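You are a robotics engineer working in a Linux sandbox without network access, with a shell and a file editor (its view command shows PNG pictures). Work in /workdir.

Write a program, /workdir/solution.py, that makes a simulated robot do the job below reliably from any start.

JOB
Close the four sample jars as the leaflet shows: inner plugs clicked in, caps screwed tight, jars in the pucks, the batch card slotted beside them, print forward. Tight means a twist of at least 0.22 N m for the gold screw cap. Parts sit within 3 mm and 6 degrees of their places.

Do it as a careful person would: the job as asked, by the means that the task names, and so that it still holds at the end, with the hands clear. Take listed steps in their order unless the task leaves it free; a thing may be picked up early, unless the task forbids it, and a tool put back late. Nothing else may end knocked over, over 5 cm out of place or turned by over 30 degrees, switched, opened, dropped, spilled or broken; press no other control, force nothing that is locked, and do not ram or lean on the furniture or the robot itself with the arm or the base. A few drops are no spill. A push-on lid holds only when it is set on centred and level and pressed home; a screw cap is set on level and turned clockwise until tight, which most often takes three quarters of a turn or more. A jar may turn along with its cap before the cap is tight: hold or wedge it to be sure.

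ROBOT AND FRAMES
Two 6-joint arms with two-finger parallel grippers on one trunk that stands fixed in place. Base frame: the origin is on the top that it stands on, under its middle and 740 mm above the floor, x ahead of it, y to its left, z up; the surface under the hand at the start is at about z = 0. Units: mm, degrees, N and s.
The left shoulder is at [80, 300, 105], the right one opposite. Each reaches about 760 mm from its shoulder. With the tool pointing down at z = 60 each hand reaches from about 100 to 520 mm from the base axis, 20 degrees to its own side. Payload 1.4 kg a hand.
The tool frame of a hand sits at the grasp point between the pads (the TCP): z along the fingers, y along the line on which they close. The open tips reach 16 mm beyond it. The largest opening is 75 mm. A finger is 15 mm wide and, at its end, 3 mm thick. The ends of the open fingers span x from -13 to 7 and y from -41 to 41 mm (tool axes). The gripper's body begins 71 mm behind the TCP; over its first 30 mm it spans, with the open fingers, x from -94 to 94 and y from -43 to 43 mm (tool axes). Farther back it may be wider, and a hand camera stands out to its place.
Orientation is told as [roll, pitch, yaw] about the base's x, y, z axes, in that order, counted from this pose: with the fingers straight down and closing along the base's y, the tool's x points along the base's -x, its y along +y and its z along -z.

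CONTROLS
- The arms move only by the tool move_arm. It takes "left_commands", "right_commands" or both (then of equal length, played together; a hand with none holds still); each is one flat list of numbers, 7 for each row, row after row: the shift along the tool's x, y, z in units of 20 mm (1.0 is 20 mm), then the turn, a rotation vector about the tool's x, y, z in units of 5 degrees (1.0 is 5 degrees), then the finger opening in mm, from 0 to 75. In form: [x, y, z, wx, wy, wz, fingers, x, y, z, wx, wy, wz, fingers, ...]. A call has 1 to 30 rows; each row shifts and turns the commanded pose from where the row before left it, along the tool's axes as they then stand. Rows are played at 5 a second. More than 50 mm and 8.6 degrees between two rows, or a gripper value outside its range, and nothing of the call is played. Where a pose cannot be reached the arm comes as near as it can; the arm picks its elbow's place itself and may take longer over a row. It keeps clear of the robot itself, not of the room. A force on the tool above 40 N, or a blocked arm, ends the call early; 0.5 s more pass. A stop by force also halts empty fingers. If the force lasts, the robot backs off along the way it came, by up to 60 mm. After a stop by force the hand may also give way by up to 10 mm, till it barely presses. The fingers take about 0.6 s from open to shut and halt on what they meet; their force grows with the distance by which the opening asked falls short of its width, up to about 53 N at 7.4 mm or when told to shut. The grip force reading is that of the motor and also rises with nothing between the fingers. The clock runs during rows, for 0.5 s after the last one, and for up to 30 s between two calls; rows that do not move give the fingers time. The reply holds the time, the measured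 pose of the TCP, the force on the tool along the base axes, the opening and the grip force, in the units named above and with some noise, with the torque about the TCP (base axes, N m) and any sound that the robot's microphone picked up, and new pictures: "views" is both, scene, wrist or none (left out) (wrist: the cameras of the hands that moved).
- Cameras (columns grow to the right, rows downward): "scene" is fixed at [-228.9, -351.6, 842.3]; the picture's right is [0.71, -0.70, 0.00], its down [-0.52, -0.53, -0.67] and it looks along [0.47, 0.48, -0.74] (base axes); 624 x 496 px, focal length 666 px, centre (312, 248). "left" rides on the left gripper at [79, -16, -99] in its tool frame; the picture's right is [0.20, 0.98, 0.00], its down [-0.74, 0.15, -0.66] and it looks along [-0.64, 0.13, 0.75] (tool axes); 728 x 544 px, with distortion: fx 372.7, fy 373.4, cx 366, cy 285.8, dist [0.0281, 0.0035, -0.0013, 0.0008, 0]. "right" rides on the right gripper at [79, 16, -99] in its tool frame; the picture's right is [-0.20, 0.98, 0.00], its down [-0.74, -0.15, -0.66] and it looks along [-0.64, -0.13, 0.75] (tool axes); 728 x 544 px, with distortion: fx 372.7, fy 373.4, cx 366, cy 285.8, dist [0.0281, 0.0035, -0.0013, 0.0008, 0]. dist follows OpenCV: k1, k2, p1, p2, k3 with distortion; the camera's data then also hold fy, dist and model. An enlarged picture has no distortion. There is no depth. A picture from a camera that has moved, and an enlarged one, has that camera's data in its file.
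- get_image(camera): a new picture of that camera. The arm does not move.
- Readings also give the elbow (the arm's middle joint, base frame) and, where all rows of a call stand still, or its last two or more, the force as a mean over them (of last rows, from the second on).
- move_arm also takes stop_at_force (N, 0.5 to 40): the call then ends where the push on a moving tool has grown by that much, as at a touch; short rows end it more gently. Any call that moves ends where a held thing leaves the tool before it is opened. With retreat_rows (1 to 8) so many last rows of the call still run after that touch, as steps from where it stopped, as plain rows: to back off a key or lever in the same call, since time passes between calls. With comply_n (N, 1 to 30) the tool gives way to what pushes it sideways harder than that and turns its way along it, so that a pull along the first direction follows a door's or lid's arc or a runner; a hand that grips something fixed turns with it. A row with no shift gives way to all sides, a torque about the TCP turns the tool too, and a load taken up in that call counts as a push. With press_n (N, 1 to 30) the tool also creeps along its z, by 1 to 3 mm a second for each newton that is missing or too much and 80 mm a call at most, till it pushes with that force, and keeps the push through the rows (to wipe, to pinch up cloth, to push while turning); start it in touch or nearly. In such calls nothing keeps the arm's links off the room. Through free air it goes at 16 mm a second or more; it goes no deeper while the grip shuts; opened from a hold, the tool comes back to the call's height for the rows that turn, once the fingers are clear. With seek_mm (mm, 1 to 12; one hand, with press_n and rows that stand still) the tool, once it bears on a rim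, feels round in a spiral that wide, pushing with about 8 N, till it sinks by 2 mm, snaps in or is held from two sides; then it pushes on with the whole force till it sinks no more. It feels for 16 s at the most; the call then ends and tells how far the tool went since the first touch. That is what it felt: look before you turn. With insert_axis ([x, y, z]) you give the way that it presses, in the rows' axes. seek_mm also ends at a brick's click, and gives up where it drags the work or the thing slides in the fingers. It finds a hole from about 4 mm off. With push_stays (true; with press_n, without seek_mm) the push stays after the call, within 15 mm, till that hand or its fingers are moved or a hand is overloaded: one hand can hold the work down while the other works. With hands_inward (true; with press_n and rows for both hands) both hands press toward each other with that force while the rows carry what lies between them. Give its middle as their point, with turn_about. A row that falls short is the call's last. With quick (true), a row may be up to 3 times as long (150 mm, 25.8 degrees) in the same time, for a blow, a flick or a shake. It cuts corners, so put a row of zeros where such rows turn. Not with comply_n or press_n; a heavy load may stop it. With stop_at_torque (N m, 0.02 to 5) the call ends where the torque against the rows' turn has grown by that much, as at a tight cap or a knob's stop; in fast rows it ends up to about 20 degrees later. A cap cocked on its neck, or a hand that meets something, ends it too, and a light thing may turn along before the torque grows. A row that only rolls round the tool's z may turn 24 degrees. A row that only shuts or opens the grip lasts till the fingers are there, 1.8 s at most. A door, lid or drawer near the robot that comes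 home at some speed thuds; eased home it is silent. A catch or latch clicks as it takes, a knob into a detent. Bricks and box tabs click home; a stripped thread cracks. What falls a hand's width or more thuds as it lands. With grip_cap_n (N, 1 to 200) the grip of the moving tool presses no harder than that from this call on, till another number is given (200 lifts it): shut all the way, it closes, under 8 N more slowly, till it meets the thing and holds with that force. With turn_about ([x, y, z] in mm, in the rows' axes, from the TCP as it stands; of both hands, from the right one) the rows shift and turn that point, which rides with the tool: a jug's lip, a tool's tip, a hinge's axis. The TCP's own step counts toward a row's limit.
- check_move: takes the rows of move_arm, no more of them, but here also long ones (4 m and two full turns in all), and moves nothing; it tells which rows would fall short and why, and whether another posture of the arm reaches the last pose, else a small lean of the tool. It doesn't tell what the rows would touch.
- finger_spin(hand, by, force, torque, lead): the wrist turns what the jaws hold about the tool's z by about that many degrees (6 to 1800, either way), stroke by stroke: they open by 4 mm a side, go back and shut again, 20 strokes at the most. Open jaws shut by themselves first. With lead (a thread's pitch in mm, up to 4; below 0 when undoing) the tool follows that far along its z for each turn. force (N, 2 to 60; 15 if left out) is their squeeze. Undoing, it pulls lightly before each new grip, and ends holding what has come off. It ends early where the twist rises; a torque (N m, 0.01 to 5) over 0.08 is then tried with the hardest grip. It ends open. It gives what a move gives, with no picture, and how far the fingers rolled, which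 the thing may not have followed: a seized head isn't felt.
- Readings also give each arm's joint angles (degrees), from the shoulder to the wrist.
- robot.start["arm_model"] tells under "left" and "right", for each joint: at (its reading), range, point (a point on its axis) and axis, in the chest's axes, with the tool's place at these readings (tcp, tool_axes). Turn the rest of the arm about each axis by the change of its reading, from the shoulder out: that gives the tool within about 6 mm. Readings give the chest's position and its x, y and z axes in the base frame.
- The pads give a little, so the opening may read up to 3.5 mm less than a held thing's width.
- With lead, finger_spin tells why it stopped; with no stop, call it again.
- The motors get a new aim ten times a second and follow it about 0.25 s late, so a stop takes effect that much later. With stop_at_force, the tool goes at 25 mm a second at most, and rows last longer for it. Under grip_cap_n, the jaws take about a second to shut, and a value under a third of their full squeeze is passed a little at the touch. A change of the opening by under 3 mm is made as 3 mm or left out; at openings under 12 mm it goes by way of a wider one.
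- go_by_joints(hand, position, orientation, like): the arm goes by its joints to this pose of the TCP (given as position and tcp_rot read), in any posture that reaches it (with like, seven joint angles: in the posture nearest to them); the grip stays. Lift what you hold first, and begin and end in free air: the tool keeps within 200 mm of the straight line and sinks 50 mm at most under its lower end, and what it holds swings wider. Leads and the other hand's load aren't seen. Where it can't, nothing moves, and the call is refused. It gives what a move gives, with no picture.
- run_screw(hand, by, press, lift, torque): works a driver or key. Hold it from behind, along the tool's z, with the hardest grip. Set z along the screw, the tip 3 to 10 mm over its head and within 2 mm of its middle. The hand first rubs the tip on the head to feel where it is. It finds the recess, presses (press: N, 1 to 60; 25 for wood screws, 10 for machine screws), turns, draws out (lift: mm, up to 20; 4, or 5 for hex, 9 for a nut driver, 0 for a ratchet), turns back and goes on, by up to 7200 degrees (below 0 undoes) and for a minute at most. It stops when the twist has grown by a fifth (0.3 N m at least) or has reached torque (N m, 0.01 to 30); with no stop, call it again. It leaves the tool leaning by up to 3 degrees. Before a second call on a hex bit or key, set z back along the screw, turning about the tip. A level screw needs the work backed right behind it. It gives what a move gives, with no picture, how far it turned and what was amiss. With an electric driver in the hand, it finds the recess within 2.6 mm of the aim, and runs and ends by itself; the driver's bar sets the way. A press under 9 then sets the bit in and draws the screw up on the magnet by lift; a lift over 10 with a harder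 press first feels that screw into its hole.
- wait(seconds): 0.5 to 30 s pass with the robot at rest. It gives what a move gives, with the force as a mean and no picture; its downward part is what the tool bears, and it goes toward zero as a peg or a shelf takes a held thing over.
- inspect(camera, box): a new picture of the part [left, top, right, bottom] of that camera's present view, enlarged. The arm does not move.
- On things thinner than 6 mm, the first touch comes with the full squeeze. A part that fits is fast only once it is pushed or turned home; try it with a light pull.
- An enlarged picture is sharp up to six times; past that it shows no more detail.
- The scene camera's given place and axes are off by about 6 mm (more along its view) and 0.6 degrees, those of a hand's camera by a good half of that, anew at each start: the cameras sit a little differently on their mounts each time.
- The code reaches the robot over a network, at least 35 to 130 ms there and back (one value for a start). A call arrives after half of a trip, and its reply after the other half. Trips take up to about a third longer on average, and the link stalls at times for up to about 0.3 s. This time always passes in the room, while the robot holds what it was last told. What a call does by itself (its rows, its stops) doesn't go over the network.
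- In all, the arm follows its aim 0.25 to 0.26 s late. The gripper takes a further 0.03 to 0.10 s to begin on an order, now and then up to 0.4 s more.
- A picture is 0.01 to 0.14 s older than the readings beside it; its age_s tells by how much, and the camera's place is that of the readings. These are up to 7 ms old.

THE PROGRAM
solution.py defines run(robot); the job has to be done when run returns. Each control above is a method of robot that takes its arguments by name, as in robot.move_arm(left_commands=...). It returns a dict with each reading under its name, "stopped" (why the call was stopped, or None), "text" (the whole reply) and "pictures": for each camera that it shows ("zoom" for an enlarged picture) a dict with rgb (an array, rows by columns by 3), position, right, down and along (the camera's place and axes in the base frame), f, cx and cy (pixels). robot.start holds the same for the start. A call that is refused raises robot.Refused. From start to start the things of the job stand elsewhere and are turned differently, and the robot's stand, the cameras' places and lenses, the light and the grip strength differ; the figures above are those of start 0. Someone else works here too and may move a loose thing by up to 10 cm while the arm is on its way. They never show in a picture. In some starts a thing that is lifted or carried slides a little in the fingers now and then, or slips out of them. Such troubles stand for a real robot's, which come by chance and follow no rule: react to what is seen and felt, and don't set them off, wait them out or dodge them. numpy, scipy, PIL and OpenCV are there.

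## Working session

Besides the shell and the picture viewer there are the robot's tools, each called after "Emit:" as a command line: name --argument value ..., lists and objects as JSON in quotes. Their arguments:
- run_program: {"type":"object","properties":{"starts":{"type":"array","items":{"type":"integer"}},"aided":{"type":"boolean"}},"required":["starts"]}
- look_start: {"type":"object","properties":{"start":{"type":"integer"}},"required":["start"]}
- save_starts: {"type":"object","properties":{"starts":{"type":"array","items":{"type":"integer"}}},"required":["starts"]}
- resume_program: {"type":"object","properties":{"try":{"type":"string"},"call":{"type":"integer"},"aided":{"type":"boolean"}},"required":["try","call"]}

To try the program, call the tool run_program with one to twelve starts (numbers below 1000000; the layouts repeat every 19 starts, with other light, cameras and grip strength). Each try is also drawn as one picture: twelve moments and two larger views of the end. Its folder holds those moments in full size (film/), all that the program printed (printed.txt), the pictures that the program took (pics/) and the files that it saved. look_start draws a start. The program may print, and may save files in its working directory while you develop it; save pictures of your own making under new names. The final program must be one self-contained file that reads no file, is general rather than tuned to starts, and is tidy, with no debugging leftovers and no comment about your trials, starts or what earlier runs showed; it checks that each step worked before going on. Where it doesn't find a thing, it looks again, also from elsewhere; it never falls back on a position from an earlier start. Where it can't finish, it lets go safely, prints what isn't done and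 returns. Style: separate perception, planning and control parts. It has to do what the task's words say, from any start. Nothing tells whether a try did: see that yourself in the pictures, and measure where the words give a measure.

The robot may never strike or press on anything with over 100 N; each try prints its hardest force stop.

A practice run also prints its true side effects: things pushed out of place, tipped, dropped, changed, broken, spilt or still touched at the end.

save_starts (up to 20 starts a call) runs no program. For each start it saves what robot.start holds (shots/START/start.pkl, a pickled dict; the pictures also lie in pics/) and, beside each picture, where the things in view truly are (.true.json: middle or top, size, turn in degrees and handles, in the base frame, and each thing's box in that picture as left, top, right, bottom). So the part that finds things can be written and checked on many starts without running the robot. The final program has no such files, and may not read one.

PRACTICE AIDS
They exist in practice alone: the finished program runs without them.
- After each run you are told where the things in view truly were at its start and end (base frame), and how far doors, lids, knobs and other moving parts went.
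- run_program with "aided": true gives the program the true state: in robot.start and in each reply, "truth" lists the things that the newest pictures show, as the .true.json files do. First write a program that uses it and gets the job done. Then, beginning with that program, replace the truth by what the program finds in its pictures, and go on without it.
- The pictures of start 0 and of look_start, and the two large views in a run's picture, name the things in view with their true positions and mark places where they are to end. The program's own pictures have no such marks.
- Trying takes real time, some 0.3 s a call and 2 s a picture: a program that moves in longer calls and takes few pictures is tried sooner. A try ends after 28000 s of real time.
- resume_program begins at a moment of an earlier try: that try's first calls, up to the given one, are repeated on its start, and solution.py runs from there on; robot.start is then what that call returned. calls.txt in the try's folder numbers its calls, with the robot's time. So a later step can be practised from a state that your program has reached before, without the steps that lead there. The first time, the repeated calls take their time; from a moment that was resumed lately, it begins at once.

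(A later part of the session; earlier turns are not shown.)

```bash
cd /workdir && cat src/40_calibration.py src/50_scene.py
```

```text
# ---------------------------------------------- where a hand and its camera truly are

class Calibration:
    """Kalman filter for the difference between an arm's readings and its true pose.

    The state holds the joints' zero errors, their sag under the arm's weight, their
    play, and small twists of the arm's base and of the hand on the wrist.
    """

    ZERO, SAG, PLAY, BASE, HAND = slice(0, 6), slice(6, 9), slice(9, 15), slice(15, 21), slice(21, 27)
    PLAY_DEGREES = np.array([0.12, 0.08, 0.08, 0.15, 0.15, 0.15])

    def __init__(self, kinematics):
        self.kinematics = kinematics
        self.state = np.zeros(27)
        self.state[self.SAG] = 0.35, 0.35, 0.15
        self.covariance = spread(0.5, 0.5, 0.6, 3, 2, 2.5, 0.3, 0.3, 0.3, *self.PLAY_DEGREES,
                                 25, 25, 2.5, 0.3, 0.3, 2.5, 0.6, 0.6, 0.6, 0.4, 0.4, 0.4)
        self.angles = kinematics.zero.copy()

    def _joint_errors(self, angles, state):
        tool, points, axes = self.kinematics.chain(angles)
        masses = ((points[3], 1.0), ((points[5] + tool[:3, 3]) / 2, 1.0))
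        errors = state[self.ZERO] + state[self.PLAY]
        for joint in (1, 2, 3):
            moment = sum(np.cross(at - points[joint], -mass * UP) @ axes[joint] for at, mass in masses)
            errors[joint] += state[self.SAG][joint - 1] * moment / (700.0, 500.0, 150.0)[joint - 1]
        return errors

    def _base(self, state):
        base = pose(self.kinematics.base)
        return base @ twist_pose(state[self.BASE]) @ inverse(base)

    def true_pose(self, reading, state=None):
        state = self.state if state is None else state
        angles = self.kinematics.solve(reading)[0]
        tool = self.kinematics.chain(angles + self._joint_errors(angles, state))[0]
        return self._base(state) @ tool @ twist_pose(state[self.HAND])

    def reading_for(self, tool):
        """The pose that the arm has to read for the hand to be truly at `tool`."""
        reading = tool
        for _ in range(3):
            reading = reading @ inverse(self.true_pose(reading)) @ tool
        return reading

    def _sensitivity(self, reading):
        here = self.true_pose(reading)
        return np.array([twist_between(here, self.true_pose(reading, self.state + 0.01 * unit)) / 0.01
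                         for unit in np.eye(len(self.state))]).T

    def uncertainty(self, reading, place):
        """Covariance of where the hand's camera will see a place, as a twist in that place's axes."""
        sensitivity = twist_transfer(inverse(place) @ self.true_pose(reading)) @ self._sensitivity(reading)
        return sensitivity @ self.covariance @ sensitivity.T

    def moved_to(self, reading):
        """A joint that has turned may lie anywhere in its play again."""
        angles = self.kinematics.solve(reading)[0]
        kept = np.ones(len(self.state))
        kept[self.PLAY] = np.exp(-np.abs(angles - self.angles) / 12.0 - 0.02)
        self.angles = angles
        self.state *= kept
        self.covariance *= np.outer(kept, kept)
        self.covariance[self.PLAY, self.PLAY] += np.diag((1 - kept[self.PLAY] ** 2) * self.PLAY_DEGREES ** 2)

    def learn(self, reading, place, in_tool, information, least_error):
        """Take in that a known place was seen at a pose in the tool's frame.

        `information` is that of the fit and `least_error` the covariance of what a fit
        cannot tell, both in the place's axes.
        """
        information = information - information @ np.linalg.solve(information + np.linalg.inv(least_error), information)
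        transfer = twist_transfer(inverse(in_tool))
        information = transfer.T @ information @ transfer
        prior, weight = self.state.copy(), np.linalg.inv(self.covariance)
        for _ in range(3):
            sensitivity = self._sensitivity(reading)
            miss = twist_between(self.true_pose(reading), place @ inverse(in_tool))
            self.covariance = np.linalg.inv(weight + sensitivity.T @ information @ sensitivity)
            self.state = self.state + self.covariance @ (sensitivity.T @ information @ miss + weight @ (prior - self.state))


class HandView(View):
    """A picture of a hand's camera, placed in the world by that arm's calibration."""

    def __init__(self, picture, calibration, reading, tool_in_camera, width):
        super().__init__(picture)
        self.calibration, self.reading, self.tool_in_camera = calibration, reading, tool_in_camera
        self.hidden = hand_mask(self, tool_in_camera, width)
        self._place_camera()

    def _place_camera(self):
        self.tool = self.calibration.true_pose(self.reading)
        self.pose = self.tool @ inverse(self.tool_in_camera)

    def in_tool(self, fit):
        return inverse(self.tool_in_camera) @ fit.in_camera

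    def measure(self, outline_for, place, slack, focus=(0, 0, 0)):
        """Fit a thing that stands about `slack` (deviations of a twist) from a place."""
        deviations = np.sqrt(np.diag(self.calibration.uncertainty(self.reading, place @ pose(focus))))
        spans = np.clip(3 * np.hypot(deviations[:3], slack[:3]), 2.0, 24.0)
        covariance = 4 * self.calibration.uncertainty(self.reading, place) + spread(*slack)
        fitter, guess = EdgeFitter(self, outline_for), inverse(self.pose) @ place
        return fitter.refine(guess, covariance, fitter.search(guess, spans, spans.max() / 8))

    def measure_held(self, outline_for, in_tool, slack):
        """Fit a thing that the fingers hold: at a pose in the tool's frame, or slid by about `slack`."""
        fitter, guess, spans = EdgeFitter(self, outline_for), self.tool_in_camera @ in_tool, 2.5 * np.array(slack[:3])
        unmoved = fitter.refine(guess, spread(*slack) / 9.0, reaches=(3.0, 2.0, 2.0, 1.5))
        slid = fitter.refine(guess, spread(*slack), fitter.search(guess, spans, spans.max() / 8))
        return slid if slid.count > 1.08 * unmoved.count else unmoved

    def trust(self, fit, place, least_error, focus=(0, 0, 0)):
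        """Correct the arm's calibration, given that the fitted thing truly stands at a place."""
        focus = pose(focus)
        transfer = twist_transfer(focus)
        self.calibration.learn(self.reading, place @ focus, self.in_tool(fit) @ focus,
                               transfer.T @ fit.information @ transfer, spread(*least_error))
        self._place_camera()


# ------------------------------------------------------------ what is where

# What a fit cannot tell of a thing's pose. A loose thing may stand anywhere, but stands upright.
RACK_ERROR = (0.15, 0.15, 0.25, 0.1, 0.1, 0.05)
STANDING_ERROR = (1e3, 1e3, 0.6, 0.8, 0.8, 1e3)
CARD_ERROR = (1e3, 1e3, 0.8, 2.0, 1e3, 1e3)


def cylinders_around(kind, part):
    """Upright cylinders (x, y, radius, top) that hold a part."""
    top = part[2, 3] + kind.height
    if kind is CARD:
        return [(*apply(part, [0, y, 0])[:2], 5.0, top) for y in range(-27, 28, 6)]
    return [(*part[:2, 3], kind.radius, top)]


def cylinders_under(kind, part):
    """The same for what a part is laid out on: the card's stand, a plug's corner of its board."""
    if kind is CARD:
        return [(*apply(part, [0, y, 0])[:2], 25.0, STAND_HEIGHT) for y in (-24, 0, 24)]
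    return [(*part[:2, 3], 47.0, PEDESTAL_HEIGHT)] if part[2, 3] == PEDESTAL_HEIGHT else []


class Scene:
    """The rack, what has been put into it, and the loose things around it."""

    def __init__(self):
        self.rack = None
        self.things = []
        self.seated = []        # (kind, index of its place in the rack)
        self.emptied = []       # cylinders around the stands that parts were taken from

    def of_kind(self, kind):
        return [thing for thing in self.things if thing.kind is kind]

    def unaccounted(self, kind):
        return kind.count - len(self.of_kind(kind)) - sum(each is kind for each, _ in self.seated)

    def seat(self, kind, index):
        """Where a part belongs; the card's print then faces the rack's front."""
        return self.rack @ pose((SLOT if kind is CARD else PUCKS[index]) + kind.seat * UP)

    def on_rack(self, point, border=0.0):
        x, y, _ = apply(inverse(self.rack), point)
        return abs(x) < RACK_HALF_WIDTH + border and RACK_ENDS[0] - border < y < RACK_ENDS[1] + border

    def obstacles(self, but=None):
        """Upright cylinders (x, y, radius, top) around everything, except what stands at one place."""
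        groups = [(thing.position, cylinders_around(thing.kind, thing.pose) + cylinders_under(thing.kind, thing.pose))
                  for thing in self.things]
        groups += [(self.seat(*each)[:3, 3], cylinders_around(each[0], raised(self.seat(*each), 2.0))) for each in self.seated]
        groups += [(cylinder[:2], [cylinder]) for cylinder in self.emptied]
        if self.rack is not None:
            groups += [(centre, [(*centre[:2], 44.0, PUCK_TOP)]) for centre in apply(self.rack, PUCKS)]
            block = apply(self.rack, [SLOT + [0, y, 0] for y in range(-28, 29, 14)])
            groups.append((block[2], [(x, y, 10.0, SLOT_TOP) for x, y, _ in block]))
        kept = [cylinder for centre, group in groups if but is None or gap(centre, but) > 20.0 for cylinder in group]
        return np.array(kept).reshape(-1, 4)

    # ---- the rack as the landmark of both hands

    def acquire(self, view):
        """Search the whole picture for the rack; its first sighting fixes the world's frame."""
        fit = find_rack(view)
        if fit and self.rack is None:
            seen = view.pose @ fit.in_camera
            upright = turn_vector(levelled(seen, 0.0)[:3, :3] @ seen[:3, :3].T)
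            self.rack = levelled(turned_about(seen, view.tool[:3, 3], upright), 0.0)
        if fit:
            view.trust(fit, self.rack, RACK_ERROR)
        return fit is not None

    def locate(self, view, in_the_way=()):
        """Correct an arm's calibration by the part of the rack that its camera sees."""
        cylinders = [(*PUCKS[index][:2], CAP_RADIUS + 1, PUCK_FLOOR + 1, kind.seat + kind.height + 2)
                     for kind, index in self.seated if kind is not CARD]
        for thing in [*self.things, *in_the_way]:
            part = inverse(self.rack) @ thing.pose
            cylinders += [(x, y, radius + 2, part[2, 3] - 2, top + 2) for x, y, radius, top in cylinders_around(thing.kind, part)]
        middle = apply(inverse(self.rack), view.tool[:3, 3])
        focus = min(PUCKS + [SLOT], key=lambda place: gap(place, middle)) + PUCK_TOP * UP
        fit = view.measure(lambda eye: rack_outline(eye, cylinders), self.rack, (0.5, 0.5, 0.5, 0.2, 0.2, 0.2), focus)
        if fit.good(0.6, 70):
            view.trust(fit, self.rack, RACK_ERROR, focus)
        return fit.good(0.6, 70)

    # ---- loose things

    def take_in(self, view):
        """Note the loose things that a picture shows."""
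        area, seen = area_around(view.pose[:3, 3], 450.0), []
        for kind in KINDS:
            if sum(each is kind for each, _ in self.seated) == kind.count:
                continue
            if kind is CARD:
                seen += find_card(view, area)
            else:
                seen += [thing for height in {kind.stands_at, 0.0} for thing in find_round_parts(view, kind, area, height)]
        self.things = distinct(self.things + [thing for thing in seen if not self.on_rack(thing.position)])

    def confirm(self, view, thing):
        """Measure a thing from close by; tells whether it is still about where it was."""
        card = thing.kind is CARD
        fit = view.measure(thing.kind.outline, thing.pose, (3, 3, 0.3, 0.2, 1.5, 4) if card else (3, 3, 0.3, 0.2, 0.2, 0.01))
        if not fit.good(thing.kind.least_support - 0.1, 30):
            return False
        height = thing.position[2]
        view.trust(fit, levelled(view.pose @ fit.in_camera, height), CARD_ERROR if card else STANDING_ERROR)
        thing.pose = levelled(view.pose @ fit.in_camera, height)
        return True

    def measure_seated(self, view, kind, index):
        """The pose of the part that lies at or about a place in the rack, or None if none shows there."""
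        yaw = 2.0 if kind is CARD else 0.01
        snug, loose = (view.measure(kind.outline, self.seat(kind, index), (*[shift] * 3, tilt, tilt, yaw))
                       for shift, tilt in ((0.8, 1.0), (3.0, 6.0)))
        fit = loose if loose.count > 1.08 * snug.count else snug
        return view.pose @ fit.in_camera if fit.good(kind.least_support - 0.1, 30) else None

    def lies_well(self, part, kind, index):
        """Whether a measured part is level and down at its place, as far as a picture can tell."""
        seat, (aside, above, tilt) = self.seat(kind, index), kind.seen_within
        return gap(part[:3, 3], seat[:3, 3]) < aside and part[2, 3] < seat[2, 3] + above and tilt_of(part) < tilt

    def take_away(self, thing):
        self.things.remove(thing)
        self.emptied += cylinders_under(thing.kind, thing.pose)
```

```bash
cd /workdir && cat src/60_planning.py src/70_arm.py
```

```text
# =============================================================================
# Planning: where a hand can be, how it gets there, and which hand does what
# =============================================================================

WIDEST = 75.0
TRAVEL_HEIGHT = 125.0       # of an empty hand
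CARRY_HEIGHT = 55.0         # of a carried part's underside
HOVER = 6.0                 # between a part and what it is about to meet
LEAST_MARGIN = 3.0          # degrees that the joints keep from their limits
NEAR_BODY = 230.0           # nearer to an arm's foot or the trunk, the robot has to approve a pose
GOOD_MERIT = 10.0
TIP_CORNERS = np.array([[6.0, 0.0, 17.0], [-10.0, 0.0, 17.0]])
BODY_BEGINS = -55.0         # along the tool's z
LEANS = (12, 5, 19, 26, -2, 33, -10, -20, -30, 40)

# Bearing toward the other arm, distance from the arm's foot, height, further turn of the hand, lean.
LOOKOUTS = [(20, 250, 230, 0, 22), (55, 250, 230, 0, 22), (80, 200, 170, 0, 8), (45, 190, 150, 0, 1),
            (0, 190, 150, 70, 1), (-30, 190, 150, 70, 1), (-35, 220, 190, 0, 11), (-15, 250, 230, 0, 22)]
RESTING = (-45, 200, 170, 0, 10)


def lookout_pose(arm, lookout, aside=0.0):
    inward = -np.sign(arm.foot[1])
    angle, distance, height, further, lean = lookout
    return pose(arm.foot + distance * direction(inward * (angle + aside)) + height * UP,
                hand_rotation(inward * (angle + aside + further), lean))


def viewpoint(arm, target, standoff, further=0.0, least_lean=0.0):
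    """A reachable pose from which the fingers point at a target, which their camera then sees freely."""
    heading = bearing(target - arm.foot) + further
    for lean in np.arange(least_lean, 70.0, 2.0):
        rotation = hand_rotation(heading, lean)
        tool = pose(target - standoff * rotation[:, 2], rotation)
        tool = raised(tool, max(0.0, TRAVEL_HEIGHT - tool[2, 3]))
        if arm.margin(tool) > 2 * LEAST_MARGIN:
            return tool
    return None


def rack_viewpoints(arm, scene):
    """Poses from which to search for the rack, the likeliest first."""
    tools = []
    if scene.rack is not None:
        pucks = sorted(apply(scene.rack, PUCKS), key=lambda puck: gap(puck, arm.foot))
        tools += [viewpoint(arm, puck, standoff, least_lean=20.0) for standoff in (210, 160) for puck in pucks[:2]]
    tools += [lookout_pose(arm, lookout, aside) for aside in (0, -15, 15) for lookout in LOOKOUTS[:2]]
    return [tool for tool in tools if tool is not None]


def leaned_into_reach(arm, tool, axis=None, pivot=None):
    """The pose with the fingertips swung outward by as little as brings it into reach, and that angle."""
    across = np.cross(direction(bearing(tool[:3, 3] - arm.foot)), UP)
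    axis = across if axis is None else axis * np.sign(axis @ across)
    for angle in np.arange(0.0, 40.0, 1.5):
        leaned = turned_about(tool, tool[:3, 3] if pivot is None else pivot, angle * axis)
        if arm.margin(leaned) > LEAST_MARGIN:
            return leaned, angle
    return tool, math.inf


def hand_points(opening):
    """Points on the outside of the fingers, the gripper's body and its camera, in the tool's frame."""
    fingers = []
    for z in np.linspace(FINGER_TIP, BODY_BEGINS, 9):
        front = np.interp(-z, [-FINGER_TIP, -BODY_BEGINS], [-11.0, -93.0])
        thickness = np.interp(-z, [-FINGER_TIP, 12.0, -BODY_BEGINS], [3.5, 9.0, 29.0])
        fingers += itertools.product((7.0, front / 2, front), (-opening / 2 - thickness, opening / 2 + thickness), [z])
        fingers += itertools.product([front], (-opening / 2, opening / 2), [z])
    body = itertools.product(np.linspace(-93.0, 10.0, 5), (-43, -21, 0, 21, 43), [BODY_BEGINS])
    camera = itertools.product((76, 104), (-30, 0, 30), (-86, -120))
    return np.array([*fingers, *body, *camera])


def underside_points(kind):
    if kind is CARD:
        return np.array([[0.0, y, 0.0] for y in range(-30, 31, 10)])
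    return Outline.circle([0, 0, 0], kind.radius, count=12).points


def clearance(points, cylinders):
    """The least distance of points from upright cylinders (x, y, radius, top)."""
    beside = np.linalg.norm(points[:, None, :2] - cylinders[:, :2], axis=2) - cylinders[:, 2]
    return np.maximum(beside, points[:, None, 2] - cylinders[:, 3]).min(initial=math.inf)


def room_for(tool, points, obstacles):
    """How far the hand keeps from obstacles, and its body from the table."""
    placed = apply(tool, points)
    return min(clearance(placed, obstacles), placed[points[:, 2] <= BODY_BEGINS, 2].min() - 3.0)


def route(arm, scene, goal):
    """Poses that lead straight up, across by the joints at a height that clears everything, and down."""
    points, lowest = hand_points(WIDEST), TRAVEL_HEIGHT
    if arm.load:
        points = np.r_[points, apply(arm.load.in_tool, underside_points(arm.load.kind))]
        lowest = CARRY_HEIGHT - (goal[:3, :3] @ arm.load.in_tool[:3, 3])[2]
    ends, obstacles = (arm.tool, goal), scene.obstacles()

    def lifted(tool, height):
        return leaned_into_reach(arm, raised(tool, height - tool[2, 3]))[0] if height > tool[2, 3] + 1 else tool
    for height in np.arange(lowest, lowest + 91.0, 15.0):
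        first, last = (arm.kinematics.solve(lifted(end, height))[0] for end in ends)
        count = max(1, math.ceil(np.abs((last - first) / [3.5, 3.5, 4.5, 7, 7, 7]).max()))
        across = [arm.kinematics.chain(angles)[0] for angles in np.linspace(first, last, count + 1)]
        across = [raised(tool, max(0.0, height - tool[2, 3])) for tool in across]
        if all(clearance(apply(tool, points), obstacles) > 11.0 for tool in across):
            break
    up, down = ([lifted(end, z) for z in np.arange(end[2, 3] + 25.0, height - 10.0, 25.0)] for end in ends)
    return up + [leaned_into_reach(arm, tool)[0] for tool in across] + down[::-1] + [goal]


def grip_in_part(kind, lean):
    """The tool's pose in the frame of an upright part, with the part's axis through the pads."""
    rotation = hand_rotation(0.0, lean)
    lowest = min((rotation @ corner)[2] for corner in TIP_CORNERS)
    return pose([-(rotation @ [-1.0, 0, 12.0])[0], 0.0, kind.tips_at - lowest], rotation)


def spun(part, angle):
    """A part turned anticlockwise about its own axis."""
    return part @ pose(rotation=turn([0, 0, angle]))


@dataclass
class Stance:
    """A hand at a part: the part's pose, turned to suit the hand, and the tool's pose in the part's frame."""
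    merit: float
    part: np.ndarray
    grip: np.ndarray

    def tool(self, height=0.0, clockwise=0.0):
        return raised(spun(self.part, -clockwise), height) @ self.grip


def best_stance(arm, scene, part, grip, opening, hover, stroke=0.0, least_margin=LEAST_MARGIN):
    """The best heading of a hand at a round part, with room for a clockwise stroke; None if none will do."""
    stances, obstacles, points = [], scene.obstacles(but=part[:3, 3]), hand_points(opening)
    outward = bearing(part[:3, 3] - arm.foot) - bearing(part[:3, 0]) + stroke / 2
    angles = np.linspace(0.0, stroke, 1 + math.ceil(stroke / 30.0))
    if max(arm.margin(spun(part, outward + further) @ grip) for further in (-70, 0, 70)) < -20.0:
        return None
    for further in range(-90, 91, 15):
        stance = Stance(0.0, spun(part, outward + further), grip)
        margin = min(arm.margin(tool) for tool in [stance.tool(hover)] + [stance.tool(0.0, angle) for angle in angles])
        room = min(room_for(stance.tool(0.0, angle), points, obstacles) for angle in angles)
        stance.merit = min(room, 10.0) + 0.5 * min(margin, 8.0) - 0.03 * abs(further)
        stances += [stance] * bool(margin > least_margin and room > 1.0)
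    stances.sort(key=lambda stance: -stance.merit)
    if min(gap(part[:3, 3], arm.foot), gap(part[:3, 3], (0, 0))) > NEAR_BODY:
        return next(iter(stances), None)
    inward = -6.0 * direction(bearing(part[:3, 3] - arm.foot))
    return next((stance for stance in stances if arm.could_follow(
        route(arm, scene, stance.tool(hover)) + [stance.tool(), shifted(stance.tool(), inward)])), None)


def finger_hover(kind):
    """How far over its grip the open hand is clear of a part."""
    return kind.height - kind.tips_at + HOVER


@dataclass
class Transfer:
    """One hand taking a thing from where it stands to a place."""
    merit: float
    arm: object
    thing: Thing
    stance: Stance
    place: np.ndarray


def direct_transfer(arm, scene, thing, place):
    """The best way for one arm to take a round thing to a place, or None."""
    kind, best = thing.kind, None
    for lean in LEANS:
        grip = grip_in_part(kind, lean)
        target = best_stance(arm, scene, place, grip, kind.grip_opening, kind.entry + 2 * HOVER)
        source = target and best_stance(arm, scene, thing.pose, grip, kind.grip_opening, finger_hover(kind))
        if source:
            merit = min(source.merit, target.merit) - 0.08 * abs(lean - LEANS[0])
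            if best is None or merit > best.merit:
                best = Transfer(merit, arm, thing, source, place)
            if merit > GOOD_MERIT:
                break
    return best


def free_spots(scene, kind, cost, but=None):
    """Places on the bare table in front of the rack with room all round, the cheapest first."""
    obstacles = scene.obstacles(but)
    spots = [np.array([x, y, 0.0]) for x in range(170, 400, 20) for y in range(-400, 620, 20)]
    spots = [spot for spot in spots if clearance(spot[None], obstacles) > kind.radius + 30.0
             and not scene.on_rack(spot, kind.radius + 15.0)]
    return [pose(spot) for spot in sorted(spots, key=cost)]


def stretch(arm, *points):
    """A measure of how far points lie from where an arm works with ease."""
    return sum((gap(point, arm.foot) - 250.0) ** 2 for point in points)


def plan_transfer(arms, scene, kind, place):
    """How to get a thing of a kind to a place; where no hand reaches both, the leg to a spot that will do."""
    in_the_way = [thing for thing in scene.of_kind(kind) if scene.on_rack(thing.position)]
    pairs = sorted(itertools.product(arms, in_the_way or scene.of_kind(kind)),
                   key=lambda pair: stretch(pair[0], pair[1].position, place[:3, 3]))
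    direct = []
    for arm, thing in pairs:
        transfer = direct_transfer(arm, scene, thing, place)
        if transfer and transfer.merit > GOOD_MERIT - 2.0:
            return transfer
        direct += [transfer] * bool(transfer)
    if direct:
        return max(direct, key=lambda transfer: transfer.merit)
    taker = min(arms, key=lambda arm: gap(place[:3, 3], arm.foot))
    for arm, thing in sorted(pairs, key=lambda pair: stretch(pair[0], pair[1].position)):
        spots = free_spots(scene, kind, lambda spot: stretch(arm, spot) + stretch(taker, spot))
        for spot in spots[:12:4]:
            transfer = direct_transfer(arm, scene, thing, spot)
            if transfer:
                return transfer
    return None


def card_lean(arm, stance, height, about_underside=False):
    """The pose at a height over a stance at the card, leaning out of the card's plane as reach needs, and that lean."""
    pivot = raised(stance.part, height)[:3, 3] if about_underside else None
    return leaned_into_reach(arm, stance.tool(height), stance.part[:3, 1], pivot)


def card_path(arm, stance, heights, about_underside=False):
    return [card_lean(arm, stance, height, about_underside)[0] for height in heights]


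def between_pads(card_in_tool):
    """The card's pose in the tool's frame once the pads have drawn it flat between them."""
    normal = card_in_tool[:3, 0]
    flat = turned_about(card_in_tool, np.zeros(3), np.degrees(np.cross(normal, [0, np.sign(normal[1]), 0])))
    flat[1, 3] = 0.0
    return flat


def plan_card_transfer(arms, scene, kind, slot):
    """The grip on the card's faces with which one hand reaches both its stand and the slot best, or None."""
    ways, card = [], scene.of_kind(kind)[0]
    around_card, around_slot = scene.obstacles(but=card.position), scene.obstacles(but=slot[:3, 3])
    for arm, heading, lean in itertools.product(arms, (90, -90), range(-20, 61, 10)):
        for along, higher in ((0, 0), (-12, 0), (12, 0), (0, 15)):
            grip = pose([0, along, higher], turn([0, 0, heading])) @ grip_in_part(CARD, lean)
            source, target = Stance(0.0, card.pose, grip), Stance(0.0, slot, grip)
            taken, pick_lean = card_lean(arm, source, 0.0)
            slot_lean = card_lean(arm, target, CARD.entry, True)[1] if pick_lean < 14.0 else math.inf
            if slot_lean < 8.0:
                room = min(room_for(taken, hand_points(CARD.grip_opening), around_card),
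                           room_for(target.tool(), hand_points(16.0), around_slot))
                merit = min(room, 10.0) - pick_lean - 2 * slot_lean - 0.05 * (abs(lean - 10) + abs(along) + higher)
                ways += [Transfer(merit, arm, card, source, slot)] * bool(room > 2.0)
    return max(ways, key=lambda way: way.merit, default=None)


# =============================================================================
# Control: one arm
# =============================================================================

class Trouble(Exception):
    """A step did not work out; the message says what was seen or felt."""


class Link:
    """The robot's controls, and the newest readings that came back from them."""

    def __init__(self, robot):
        self.robot, self.latest = robot, robot.start
        self.sounds = []

    def call(self, control, **arguments):
        try:
            reply = getattr(self.robot, control)(**arguments)
        except self.robot.Refused as refusal:
            raise Trouble(f"{control} was refused: {refusal}") from refusal
        if "left_position" in reply:
            self.latest = reply
        self.sounds += [line for line in reply["text"].splitlines() if line.startswith("heard")]
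        return reply

    def heard(self, *sounds):
        """Whether one of these sounds was heard since this was last asked."""
        lines, self.sounds = self.sounds, []
        return any(sound in line for sound in sounds for line in lines)


def rows_through(start, waypoints, opening, stride, swing):
    """Rows of move_arm that lead from one pose through others, in straight lines."""
    rows = []
    for target in waypoints:
        twist = twist_between(start, target)
        count = max(1, math.ceil(np.linalg.norm(twist[:3]) / stride), math.ceil(np.linalg.norm(twist[3:]) / swing))
        for k in range(count):
            shift = turn(twist[3:] * k / count).T @ twist[:3] / count
            rows.append([*(shift / 20.0), *(twist[3:] / count / 5.0), opening])
        start = target
    return rows


@dataclass
class Load:
    """What a hand holds, its pose in the tool's frame, and where it was taken from."""
    kind: Kind
    in_tool: np.ndarray
    origin: np.ndarray


class Arm:
    """Moves one hand to true poses, and takes its camera's pictures."""

    MOST_ROWS = 30
    MOST_NUDGE = 14.0
    STIFFNESS = np.array([80.0, 80.0, 80.0, 10.0, 10.0, 10.0])      # N m per radian

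    def __init__(self, link, side):
        self.link, self.side = link, side
        self.kinematics = Kinematics(link.latest, side)
        self.calibration = Calibration(self.kinematics)
        self.foot = self.kinematics.base
        self.aim = self.reading
        self.opening = WIDEST
        self.load = None
        self.lost = None        # the kind of part that has just slipped out
        self.parked = False
        self.tool_in_camera = inverse(View(link.latest["pictures"][side]).told_pose) @ self.reading

    # ---- readings

    def value(self, name):
        return self.link.latest[f"{self.side}_{name}"]

    @property
    def reading(self):
        angles = Rotation.from_euler("xyz", self.value("tcp_rot"), degrees=True)
        return pose(self.value("position"), angles.as_matrix() @ FINGERS_DOWN)

    @property
    def tool(self):
        return self.calibration.true_pose(self.reading)

    @property
    def width(self):
        return self.value("width")

    @property
    def held(self):
        """The pose of the part in the fingers."""
        return self.tool @ self.load.in_tool

    def twist_about(self, point):
        """The torque that resists a clockwise turn about the upright through a point (N m)."""
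        lever = (self.tool[:3, 3] - point) / 1000.0
        return (self.value("ft_torque") + np.cross(lever, self.value("force")))[2]

    # ---- what the arm can do

    def margin(self, tool):
        """Degrees that the joints keep from their limits with the hand at a true pose."""
        return self.kinematics.solve(self.calibration.reading_for(tool))[1]

    def could_follow(self, tools):
        """Ask the robot whether the hand can pass through these poses without meeting the robot itself."""
        tools = tools[::-math.ceil(len(tools) / 20)][:0:-1] + tools[-3:]
        rows = rows_through(self.aim, [self.calibration.reading_for(tool) for tool in tools], self.opening, 1e3, 180.0)
        return "fall short" not in self._send("check_move", rows)["text"]

    def loaded(self, reading, force, torque=(0, 0, 0)):
        """The command under which the soft joints, held at a reading, exert a force and torque."""
        angles = self.kinematics.solve(reading)[0]
        tool, points, axes = self.kinematics.chain(angles)
        moments = ((np.cross(tool[:3, 3] - points, force) / 1000.0 + torque) * axes).sum(1)
        return self.kinematics.chain(angles + np.degrees(moments / self.STIFFNESS))[0]

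    # ---- moves

    def _send(self, control, rows, **options):
        return self.link.call(control, **{f"{self.side}_commands": [float(n) for row in rows for n in row]}, **options)

    def _play(self, waypoints, stride=40.0, rest=0, **options):
        """Command the readings to pass through these poses; raises Trouble if they do not get through."""
        rows = rows_through(self.aim, waypoints, self.opening, stride, 8.0) + [[0] * 6 + [self.opening]] * rest
        for first in range(0, len(rows), self.MOST_ROWS):
            reply = self._send("move_arm", rows[first:first + self.MOST_ROWS], **options)
            self.calibration.moved_to(self.reading)
            stopped = reply["stopped"] or ("could not reach a pose" if "as far as the arm can" in reply["text"] else "")
            if self.load and ("left the tool" in stopped or self.width < self.load.kind.grip_width / 4):
                self.lost, self.load = self.load.kind, None
                stopped = f"lost the {self.lost.name}"
            if stopped:
                self.aim = self.reading
                raise Trouble(f"the {self.side} arm {stopped}")
        self.aim = waypoints[-1] if waypoints else self.aim

    def move(self, *tools, **options):
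        """Straight lines through true poses."""
        self._play([self.calibration.reading_for(tool) for tool in tools], **options)

    def push(self, tools, force, **options):
        """Pass through true poses while exerting a force."""
        self._play([self.loaded(self.calibration.reading_for(tool), force) for tool in tools], **options)

    def settle(self, tool, within=0.7):
        """In free air, nudge the aim until friction leaves the hand at a true pose, and go on from there."""
        target, first_aim = self.calibration.reading_for(tool), self.aim
        for _ in range(3):
            if max(distance_and_angle(self.reading, target)) < within:
                break
            nudged = self.aim @ inverse(self.reading) @ target
            if distance_and_angle(first_aim, nudged)[0] > self.MOST_NUDGE:
                self._play([first_aim])
                raise Trouble(f"something is in the way of the {self.side} hand")
            self._play([nudged])
        self.aim = self.reading

    def set_fingers(self, opening, force=None):
        self.opening = opening
        self._play([], rest=2, **({"grip_cap_n": force} if force else {}))

    # ---- the hand's camera

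    def look(self):
        picture = self.link.call("get_image", camera=self.side)["pictures"][self.side]
        return HandView(picture, self.calibration, self.reading, self.tool_in_camera, self.width)

    def find_fingers(self, view):
        """Learn from a picture of the open fingers how the camera sits on the hand."""
        outline = fingers_outline(self.width)
        fitter = EdgeFitter(view, lambda eye: outline)
        first = fitter.search(self.tool_in_camera, (9, 9, 9), 1.0)
        fit = fitter.refine(self.tool_in_camera, spread(4, 4, 4, 0.3, 0.3, 0.3), first)
        if fit.good(0.6, 60):
            self.tool_in_camera = fit.in_camera
        return fit.good(0.6, 60)
```

```bash
cd /workdir && cat src/80_hands.py
```

```text
# =============================================================================
# Control: looking for things, picking them up and setting them down
# =============================================================================

class Hands:
    """The two arms, of which one works while the other is parked."""

    LOOK_HEIGHT = 75.0      # over a grip, for a first look at what is to be gripped

    def __init__(self, robot):
        self.link = Link(robot)
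        self.arms = [Arm(self.link, side) for side in ("left", "right")]
        self.scene = Scene()

    def nearest(self, place):
        return min(self.arms, key=lambda arm: gap(place[:3, 3], arm.foot))

    def holding(self, kind):
        return next((arm for arm in self.arms if arm.load and arm.load.kind is kind), None)

    # ---- free moves

    def park(self, arm):
        if not arm.parked:
            arm.move(*route(arm, self.scene, lookout_pose(arm, RESTING)))
            arm.parked = True

    def travel(self, arm, tool):
        for other in self.arms:
            if other is not arm:
                self.park(other)
        arm.parked = False
        arm.move(*route(arm, self.scene, tool), rest=1)
        if distance_and_angle(arm.tool, tool)[0] > 6.0:
            arm.settle(tool, within=3.0)

    def rise(self, arm, height, axis=None):
        """Straight up; where reach needs it the hand leans, about an axis if one is given."""
        heights = np.linspace(0.0, height, 4)[1:]
        arm.move(*(leaned_into_reach(arm, raised(arm.tool, z), axis)[0] for z in heights), stride=16.0, rest=1)

    # ---- looking

    def look(self, arm):
        """A picture by which the arm's calibration has been corrected, where it shows the rack."""
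        view = arm.look()
        self.scene.locate(view)
        return view

    def views_of(self, place, standoff):
        """Pictures of a place from one side after another, taken by the nearer hand."""
        arm = self.nearest(place)
        for further in (0.0, 50.0, -50.0):
            tool = viewpoint(arm, place[:3, 3], standoff, further)
            if tool is not None and arm.could_follow(route(arm, self.scene, tool)):
                arm.opening = WIDEST
                self.travel(arm, tool)
                yield self.look(arm)

    def calibrate(self):
        """Each hand finds its own fingers and then the rack."""
        for arm in self.arms:
            fingers_found = arm.find_fingers(View(self.link.robot.start["pictures"][arm.side]))
            for tool in rack_viewpoints(arm, self.scene):
                self.travel(arm, tool)
                fingers_found = fingers_found or arm.find_fingers(arm.look())
                if self.scene.acquire(arm.look()):
                    break
            else:
                raise Trouble(f"the {arm.side} hand's camera did not find the rack")

    def survey(self, done, aside=0.0):
        """Look over the table from one place after another until `done()` holds."""
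        for arm, lookout in itertools.product(self.arms, LOOKOUTS):
            if not done():
                arm.opening = WIDEST
                self.travel(arm, lookout_pose(arm, lookout, aside))
                self.scene.take_in(self.look(arm))

    def look_for(self, kind, place, first_view=None):
        """Look round a place until every part of a kind is accounted for again."""
        for view in itertools.chain([first_view] if first_view else [], self.views_of(place, 170.0)):
            self.scene.take_in(view)
            if self.scene.unaccounted(kind) <= 0:
                return

    def find(self, kind):
        """Make sure that a loose thing of a kind is known."""
        for aside in (0.0, 17.0):
            self.survey(lambda: self.scene.of_kind(kind), aside)
        if not self.scene.of_kind(kind):
            raise Trouble(f"no loose {kind.name} is to be seen")

    def sight(self, arm, thing):
        """Measure a thing under the hand; if it has been moved, look for it and raise Trouble."""
        view = self.look(arm)
        if not self.scene.confirm(view, thing):
            self.scene.things.remove(thing)
            self.look_for(thing.kind, thing.pose, view)
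            raise Trouble(f"a {thing.kind.name} was no longer where it had been seen")

    # ---- picking up

    def lower_round(self, arm, tools):
        """Lower the open fingers round something, and check that they got down."""
        arm.move(*tools, stride=8.0)
        if arm.tool[2, 3] > tools[-1][2, 3] + 4.0:
            raise Trouble("the fingers met something on their way down")
        arm.settle(tools[-1])

    def shut_on(self, arm, kind, force):
        """Shut the fingers, and check that they stop at the width of a kind of part."""
        arm.set_fingers(0.0, force)
        width = arm.width
        if not max(kind.grip_width / 4, kind.grip_width - 4.5) < width < kind.grip_width + 1.5:
            arm.set_fingers(kind.grip_opening)
            raise Trouble(f"the fingers shut to {width:.1f} mm, which is no {kind.name}")

    def take(self, arm, thing, part):
        self.shut_on(arm, thing.kind, thing.kind.grip_force)
        arm.load = Load(thing.kind, inverse(arm.tool) @ part, thing.pose)
        self.scene.take_away(thing)

    def pick_round(self, transfer):
        arm, thing, stance = transfer.arm, transfer.thing, transfer.stance
        hover, arm.opening = finger_hover(thing.kind), thing.kind.grip_opening
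        self.travel(arm, leaned_into_reach(arm, stance.tool(self.LOOK_HEIGHT))[0])
        self.sight(arm, thing)
        stance.part[:3, 3] = thing.position
        arm.move(stance.tool(hover + 10.0), stance.tool(hover), stride=20.0)
        self.sight(arm, thing)
        stance.part[:3, 3] = thing.position
        arm.settle(stance.tool(hover), within=1.2)
        self.lower_round(arm, [stance.tool()])
        self.take(arm, thing, stance.part)
        arm.move(stance.tool(hover), stride=10.0)

    def pick_card(self, transfer):
        arm, card, stance = transfer.arm, transfer.thing, transfer.stance
        arm.opening = CARD.grip_opening
        for height in (self.LOOK_HEIGHT, 55.0):
            self.travel(arm, *card_path(arm, stance, [height]))
            self.sight(arm, card)
            stance.part = card.pose
        arm.settle(*card_path(arm, stance, [55.0]), within=1.2)
        self.lower_round(arm, card_path(arm, stance, [40.0, 25.0, 12.0, 0.0]))
        self.take(arm, card, card.pose)
        arm.load.in_tool = between_pads(arm.load.in_tool)
        arm.move(*card_path(arm, stance, [6.0, 12.0, 20.0, 32.0]), stride=5.0)

    # ---- carrying and setting down

    def watch_load(self, arm):
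        """Measure how the held part sits in the fingers, and the arm against the rack."""
        load, view = arm.load, arm.look()
        if load.kind is CARD:
            fit = view.measure_held(lambda eye: card_outline(eye, 0.0), load.in_tool, (0.4, 2.5, 2.5, 4, 0.4, 0.4))
        else:
            fit = view.measure_held(load.kind.outline, load.in_tool, (2, 2, 3, 4, 4, 0.01))
        if fit.good(0.5, 25):
            load.in_tool = view.in_tool(fit)
        self.scene.locate(view, [Thing(load.kind, view.tool @ load.in_tool, 1.0)])

    def hold_over(self, arm, place, height):
        """Bring the held part over a place, looking until the aim holds; returns the stance there."""
        def aim():
            stance = Stance(0.0, place, inverse(arm.load.in_tool))
            return card_path(arm, stance, [height], True)[0] if arm.load.kind is CARD else stance.tool(height)
        self.travel(arm, leaned_into_reach(arm, raised(aim(), 12.0))[0])
        self.watch_load(arm)
        for _ in range(4):
            aimed = arm.calibration.reading_for(aim())
            arm.move(aim(), stride=15.0, rest=1)
            self.watch_load(arm)
            if max(distance_and_angle(aimed, arm.calibration.reading_for(aim()))) < 1.5:
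                break
        return Stance(0.0, place, inverse(arm.load.in_tool))

    def set_down_round(self, arm, place, entry, proud, stroke=0.0):
        """Set the held round part down at a place, still gripping it; returns the stance there."""
        kind, grip = arm.load.kind, inverse(arm.load.in_tool)
        stance = best_stance(arm, self.scene, place, grip, kind.grip_opening, entry + HOVER, stroke, least_margin=1.0)
        if stance is None:
            raise Trouble(f"the {arm.side} hand cannot set the {kind.name} down as it holds it")
        for _ in range(3):
            stance = self.hold_over(arm, stance.part, entry + HOVER)
            arm.move(stance.tool(entry + 3.0))
            arm.settle(stance.tool(entry + 3.0))
            arm.move(stance.tool(-2.0), stride=4.0, rest=1)
            height = arm.held[2, 3] - place[2, 3]
            if height < proud and gap(arm.held[:3, 3], place[:3, 3]) < 3.0:
                arm.move(stance.tool(height + 0.5))
                return stance
            arm.move(stance.tool(entry + HOVER), stride=10.0)
        raise Trouble(f"the {kind.name} did not go down into its place")

    def insert_card(self, arm, slot):
        """Lower the held card into a slot, feeling along the slot if the card stands on an end of it."""
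        stance = self.hold_over(arm, slot, CARD.entry + HOVER)
        for along in (0.0, 1.5, -1.5, 3.0, -3.0):
            stance.part = slot @ pose([0.0, along, 0.0])
            over, *way_in = card_path(arm, stance, [CARD.entry + 3.0, 10.0, 5.0, -2.0], True)
            arm.move(over, stride=10.0)
            arm.settle(over)
            arm.move(*way_in, stride=4.0, rest=1)
            if arm.held[2, 3] < slot[2, 3] + CARD.proud:
                return
        arm.move(over, stride=10.0)
        raise Trouble("the card did not go into the slot")

    def let_go(self, arm):
        """Open the fingers and lift them clear of what they held."""
        kind, arm.load = arm.load.kind, None
        arm.set_fingers(16.0 if kind is CARD else kind.grip_opening)
        self.rise(arm, max(45.0, finger_hover(kind) + 10.0), np.cross(arm.tool[:3, 1], UP) if kind is CARD else None)

    def put_on_table(self, arm, spot):
        stance = self.set_down_round(arm, spot, 3.0, 5.0)
        self.scene.things.append(Thing(arm.load.kind, stance.part, 0.5))
        self.let_go(arm)

    def put_aside(self, arm):
        """Free a hand: the card goes back into its stand, another part onto the bare table."""
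        load = arm.load
        if load.kind is CARD:
            self.insert_card(arm, load.origin)
            self.scene.things.append(Thing(CARD, load.origin, 0.5))
            self.let_go(arm)
            return
        spots = free_spots(self.scene, load.kind, lambda spot: stretch(arm, spot) + 10.0 * gap(spot, arm.tool[:3, 3]))
        for spot in spots[:40:4]:
            if best_stance(arm, self.scene, spot, inverse(load.in_tool), load.kind.grip_opening, 2 * HOVER):
                self.put_on_table(arm, spot)
                return
        raise Trouble(f"there is no room to put the {load.kind.name} down")

    def fetch(self, kind, place):
        """Pick up a thing of a kind with a hand that can take it to a place; returns that arm."""
        for _ in range(3):
            if self.holding(kind):
                return self.holding(kind)
            self.find(kind)
            transfer = (plan_card_transfer if kind is CARD else plan_transfer)(self.arms, self.scene, kind, place)
            if transfer is None:
                self.scene.things = [thing for thing in self.scene.things if thing.kind is not kind]
                raise Trouble(f"no hand gets at a {kind.name}")
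            (self.pick_card if kind is CARD else self.pick_round)(transfer)
            if transfer.place is not place:
                self.put_on_table(transfer.arm, transfer.place)
        raise Trouble(f"no hand gets a {kind.name} to its place")

    # ---- after trouble

    def recover(self):
        """Put down what a hand still holds, lift the hands clear, and look for what they have lost."""
        for arm in self.arms:
            if arm.load and arm.load.kind is not CARD:
                self.put_aside(arm)
            elif not arm.load and not arm.parked:
                arm.set_fingers(max(arm.opening, min(WIDEST, arm.width + 12.0)))
                self.rise(arm, max(10.0, TRAVEL_HEIGHT - arm.tool[2, 3]))
            if arm.lost:
                kind, arm.lost = arm.lost, None
                self.look_for(kind, levelled(arm.tool, 0.0))
```

```bash
cd /workdir && cat src/90_job.py
```

```text
# =============================================================================
# The job, in the leaflet's order
# =============================================================================

TIGHT = 0.22                # N m
SLANT = 30.0                # degrees by which a push from the upright wedges a jar in its puck


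class Job:
    """Jars into the pucks, plugs, caps, card. Each step checks its result and may be tried again."""

    TRIES = 6
    PLUG_FORCES = (0, 16, 22, 27, 31, 35, 38)
    RUNNING_FORCES = (14, 14, 14)
    TIGHTENING_FORCES = (36, 36, 38, 38, 38)

    def __init__(self, robot):
        self.hands = Hands(robot)
        self.scene, self.link = self.hands.scene, self.hands.link
        self.undone = []

    def do(self):
        self.hands.calibrate()
        self.hands.survey(lambda: all(self.scene.unaccounted(kind) <= 0 for kind in KINDS))
        pucks = range(len(PUCKS))
        for what, step in (("jar", self.set_jar), ("plug", self.fit_plug), ("cap", self.screw_cap)):
            pucks = [index for index in pucks if self.attempt(f"the {what} of puck {index + 1}", step, index)]
        self.attempt("the batch card", self.slot_card)

    def attempt(self, what, step, *arguments):
        for _ in range(self.TRIES):
            try:
                step(*arguments)
                return True
            except Trouble as trouble:
                reason = trouble
                print(f"{what}: {reason}")
            with contextlib.suppress(Trouble):
                self.hands.recover()
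        self.undone.append(f"{what} ({reason})")
        return False

    def finish(self):
        """Leave the hands empty and clear, and tell what is not done."""
        for arm in self.hands.arms:
            with contextlib.suppress(Trouble):
                if arm.load:
                    self.hands.put_aside(arm)
            with contextlib.suppress(Trouble):
                self.hands.park(arm)
        for what in self.undone:
            print(f"Not done: {what}")

    # ---- checking a place in the rack

    def find_at_seat(self, arm, kind, index):
        """The pose of the part at a place in the rack; if it looks amiss, it is looked at from other sides."""
        views = itertools.chain([self.hands.look(arm)], self.hands.views_of(self.scene.seat(kind, index), 130.0))
        amiss = []
        for view in views:
            part = self.scene.measure_seated(view, kind, index)
            if part is not None and self.scene.lies_well(part, kind, index):
                return part
            amiss += [] if part is None else [part]
            if len(amiss) == (1 if kind is PLUG else 2):
                break
        if not amiss:
            self.scene.seated.remove((kind, index))
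            self.hands.look_for(kind, levelled(self.scene.seat(kind, index), 0.0))
            raise Trouble(f"the {kind.name} is not to be seen at its place")
        return amiss[-1]

    def check_seated(self, arm, kind, index):
        """A part that does not lie well counts as loose again, and is the next to be picked up."""
        part = self.find_at_seat(arm, kind, index)
        if not self.scene.lies_well(part, kind, index):
            self.scene.seated.remove((kind, index))
            self.scene.things.append(Thing(kind, part, 1.0))
            raise Trouble(f"the {kind.name} does not lie well at its place")

    def stand_over(self, kind, index, leans, strokes=(0.0,)):
        """Bring the nearer hand over a part in the rack; returns the arm, its stance and the stroke it has room for."""
        seat = self.scene.seat(kind, index)
        arm = self.hands.nearest(seat)
        for stroke, lean in itertools.product(strokes, leans):
            grip = grip_in_part(kind, lean)
            stance = best_stance(arm, self.scene, seat, grip, kind.grip_opening, finger_hover(kind), stroke)
            if stance:
                arm.opening = kind.grip_opening
                self.hands.travel(arm, leaned_into_reach(arm, stance.tool(45.0))[0])
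                return arm, stance, stroke
        raise Trouble(f"no hand gets at the {kind.name}")

    # ---- jars

    def set_jar(self, index):
        seat = self.scene.seat(JAR, index)
        arm = self.hands.nearest(seat)
        if (JAR, index) not in self.scene.seated:
            arm = self.hands.fetch(JAR, seat)
            self.hands.set_down_round(arm, seat, JAR.entry, JAR.proud)
            self.scene.seated.append((JAR, index))
            self.hands.let_go(arm)
        self.check_seated(arm, JAR, index)

    # ---- plugs

    def fit_plug(self, index):
        if (PLUG, index) not in self.scene.seated:
            seat = self.scene.seat(PLUG, index)
            arm = self.hands.fetch(PLUG, seat)
            self.link.heard()
            self.hands.set_down_round(arm, seat, PLUG.entry, PLUG.proud)
            self.scene.seated.append((PLUG, index))
            self.hands.let_go(arm)
        for _ in range(4):
            arm, stance, _ = self.stand_over(PLUG, index, (12, 19, 26, 33))
            plug = self.find_at_seat(arm, PLUG, index)
            if self.scene.lies_well(plug, PLUG, index):
                return self.press_plug(arm, stance)
            self.straighten_plug(arm, stance, plug)
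        raise Trouble("the plug does not lie level in the jar's mouth")

    def fingertip_over(self, arm, stance, point):
        """Shut the fingers and hold their tip just over a point; returns the pose in which it touches."""
        rotation = stance.tool()[:3, :3]
        touching = pose(point - rotation @ TIP_CORNERS[0], rotation)
        if distance_and_angle(arm.tool, touching)[1] > 10.0:
            self.hands.travel(arm, leaned_into_reach(arm, raised(touching, 40.0))[0])
        arm.set_fingers(0.0, 10.0)
        arm.move(raised(touching, HOVER + 3.0), stride=15.0)
        arm.settle(raised(touching, HOVER + 3.0), within=1.0)
        return touching

    def straighten_plug(self, arm, stance, plug):
        """Press the raised side of a crooked plug down on the jar's rim, and draw the plug into the mouth."""
        offset = (plug[:3, 3] - stance.part[:3, 3]) * [1, 1, 0]
        raised_side = direction(bearing(offset - 17.0 * plug[:3, 2]))
        point = stance.part[:3, 3] + offset + 15.0 * raised_side + (PLUG.entry + PLUG_HEIGHT) * UP
        flat = self.fingertip_over(arm, stance, point)
        centred = shifted(flat, -offset - 1.5 * raised_side - 3.5 * UP)
        arm.push([flat], -2.0 * UP, stride=3.0, rest=1)
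        arm.push([centred], -2.0 * UP - 1.5 * raised_side, stride=1.5, rest=1)
        arm.move(raised(centred, 3 * HOVER), stride=6.0)

    def press_plug(self, arm, stance):
        """Press on the plug's middle with the shut fingers, harder and harder, until it clicks in."""
        touching = self.fingertip_over(arm, stance, apply(stance.part, PLUG_HEIGHT * UP))
        for force in self.PLUG_FORCES:
            arm.push([touching], -force * UP, stride=5.0, rest=1)
            clicked = self.link.heard("snap", "click")
            if clicked:
                break
        arm.move(touching, raised(touching, 2 * HOVER), stride=12.0)
        if not clicked:
            raise Trouble("the plug did not click in")

    # ---- caps

    def screw_cap(self, index):
        if (CAP, index) not in self.scene.seated:
            seat = self.scene.seat(CAP, index)
            arm = self.hands.fetch(CAP, seat)
            stance = self.hands.set_down_round(arm, seat, CAP.entry, CAP.proud, stroke=60.0)
            self.scene.seated.append((CAP, index))
            self.turn_cap(arm, stance, 60.0, -7.0 * UP)
            self.hands.let_go(arm)
        self.tighten_cap(index)

    def turn_cap(self, arm, stance, stroke, force):
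        """One clockwise stroke under a push."""
        arm.push([stance.tool()], force, stride=8.0)
        arm.push([stance.tool(0.0, angle) for angle in np.linspace(0.0, stroke, math.ceil(stroke / 6.0))[1:]], force)
        arm.move(stance.tool(0.0, stroke), stride=12.0)

    def feel_twist(self, arm, stance, angles, force, enough=math.inf):
        """Turn clockwise step by step under a push; returns the mean twist felt over the last steps."""
        twists, last = [], angles[0]
        arm.push([stance.tool(0.0, last)], force, stride=8.0)
        for angle in angles[1:]:
            arm.push([stance.tool(0.0, (last + angle) / 2), stance.tool(0.0, angle)], force)
            twists.append(arm.twist_about(stance.part[:3, 3]))
            last = angle
            if len(twists) > 5 and np.mean(twists[-5:]) > enough:
                break
        arm.move(stance.tool(0.0, last), stride=12.0)
        return np.mean(twists[-5:])

    def regrip(self, arm, stance):
        """Take the open fingers back to the beginning of a stroke, and shut them on the cap."""
        arm.set_fingers(CAP.grip_opening)
        turned = wrapped(bearing(stance.tool()[:3, 1]) - bearing(arm.tool[:3, 1]))
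        arm.move(*(stance.tool(0.0, angle) for angle in np.linspace(turned, 0.0, 2 + int(abs(turned) / 7.5))[1:]))
        arm.settle(stance.tool(), within=1.0)
        self.hands.shut_on(arm, CAP, 200.0)

    def tighten_cap(self, index):
        """Screw the cap down, stroke by stroke; a slanting push holds the jar against the wall of its puck."""
        arm, stance, stroke = self.stand_over(CAP, index, (30, 24), (104.0, 80.0, 56.0))
        self.check_seated(arm, CAP, index)
        outward = direction(bearing(stance.part[:3, 3] - arm.foot))
        slanting = math.sin(math.radians(SLANT)) * outward - math.cos(math.radians(SLANT)) * UP
        angles, hover = np.arange(0.0, stroke + 1.0, 8.0), finger_hover(CAP)
        self.hands.travel(arm, stance.tool(hover))
        arm.settle(stance.tool(hover), within=1.2)
        self.hands.lower_round(arm, [stance.tool()])
        friction, twist = self.feel_twist(arm, stance, angles[:8], 0.0 * UP), 0.0
        self.link.heard()
        for force in self.RUNNING_FORCES:
            self.regrip(arm, stance)
            self.turn_cap(arm, stance, stroke, force * slanting)
        for force in self.TIGHTENING_FORCES:
            if twist < TIGHT + 0.07:
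                self.regrip(arm, stance)
                felt = self.feel_twist(arm, stance, angles, force * slanting, friction + TIGHT + 0.07)
                twist = max(twist, felt - friction)
        arm.set_fingers(CAP.grip_opening)
        self.hands.rise(arm, 45.0)
        self.check_seated(arm, CAP, index)
        if self.link.heard("crack"):
            self.undone.append(f"the thread of cap {index + 1}, which cracked")
        elif twist < TIGHT + 0.02:
            raise Trouble(f"the cap took a twist of only {twist:.2f} N m")
        print(f"cap {index + 1} is tight at {twist:.2f} N m")

    # ---- the card

    def slot_card(self):
        slot = self.scene.seat(CARD, 0)
        arm = self.hands.nearest(slot)
        if (CARD, 0) not in self.scene.seated:
            arm = self.hands.fetch(CARD, slot)
            self.hands.insert_card(arm, slot)
            self.scene.seated.append((CARD, 0))
            self.hands.let_go(arm)
        arm.opening = WIDEST
        self.hands.travel(arm, viewpoint(arm, slot[:3, 3] + 40.0 * UP, 110.0, least_lean=15.0))
        self.check_seated(arm, CARD, 0)


def run(robot):
    job = Job(robot)
    try:
        job.do()
    except Trouble as trouble:
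        job.undone.append(f"the job ({trouble})")
    job.finish()
```

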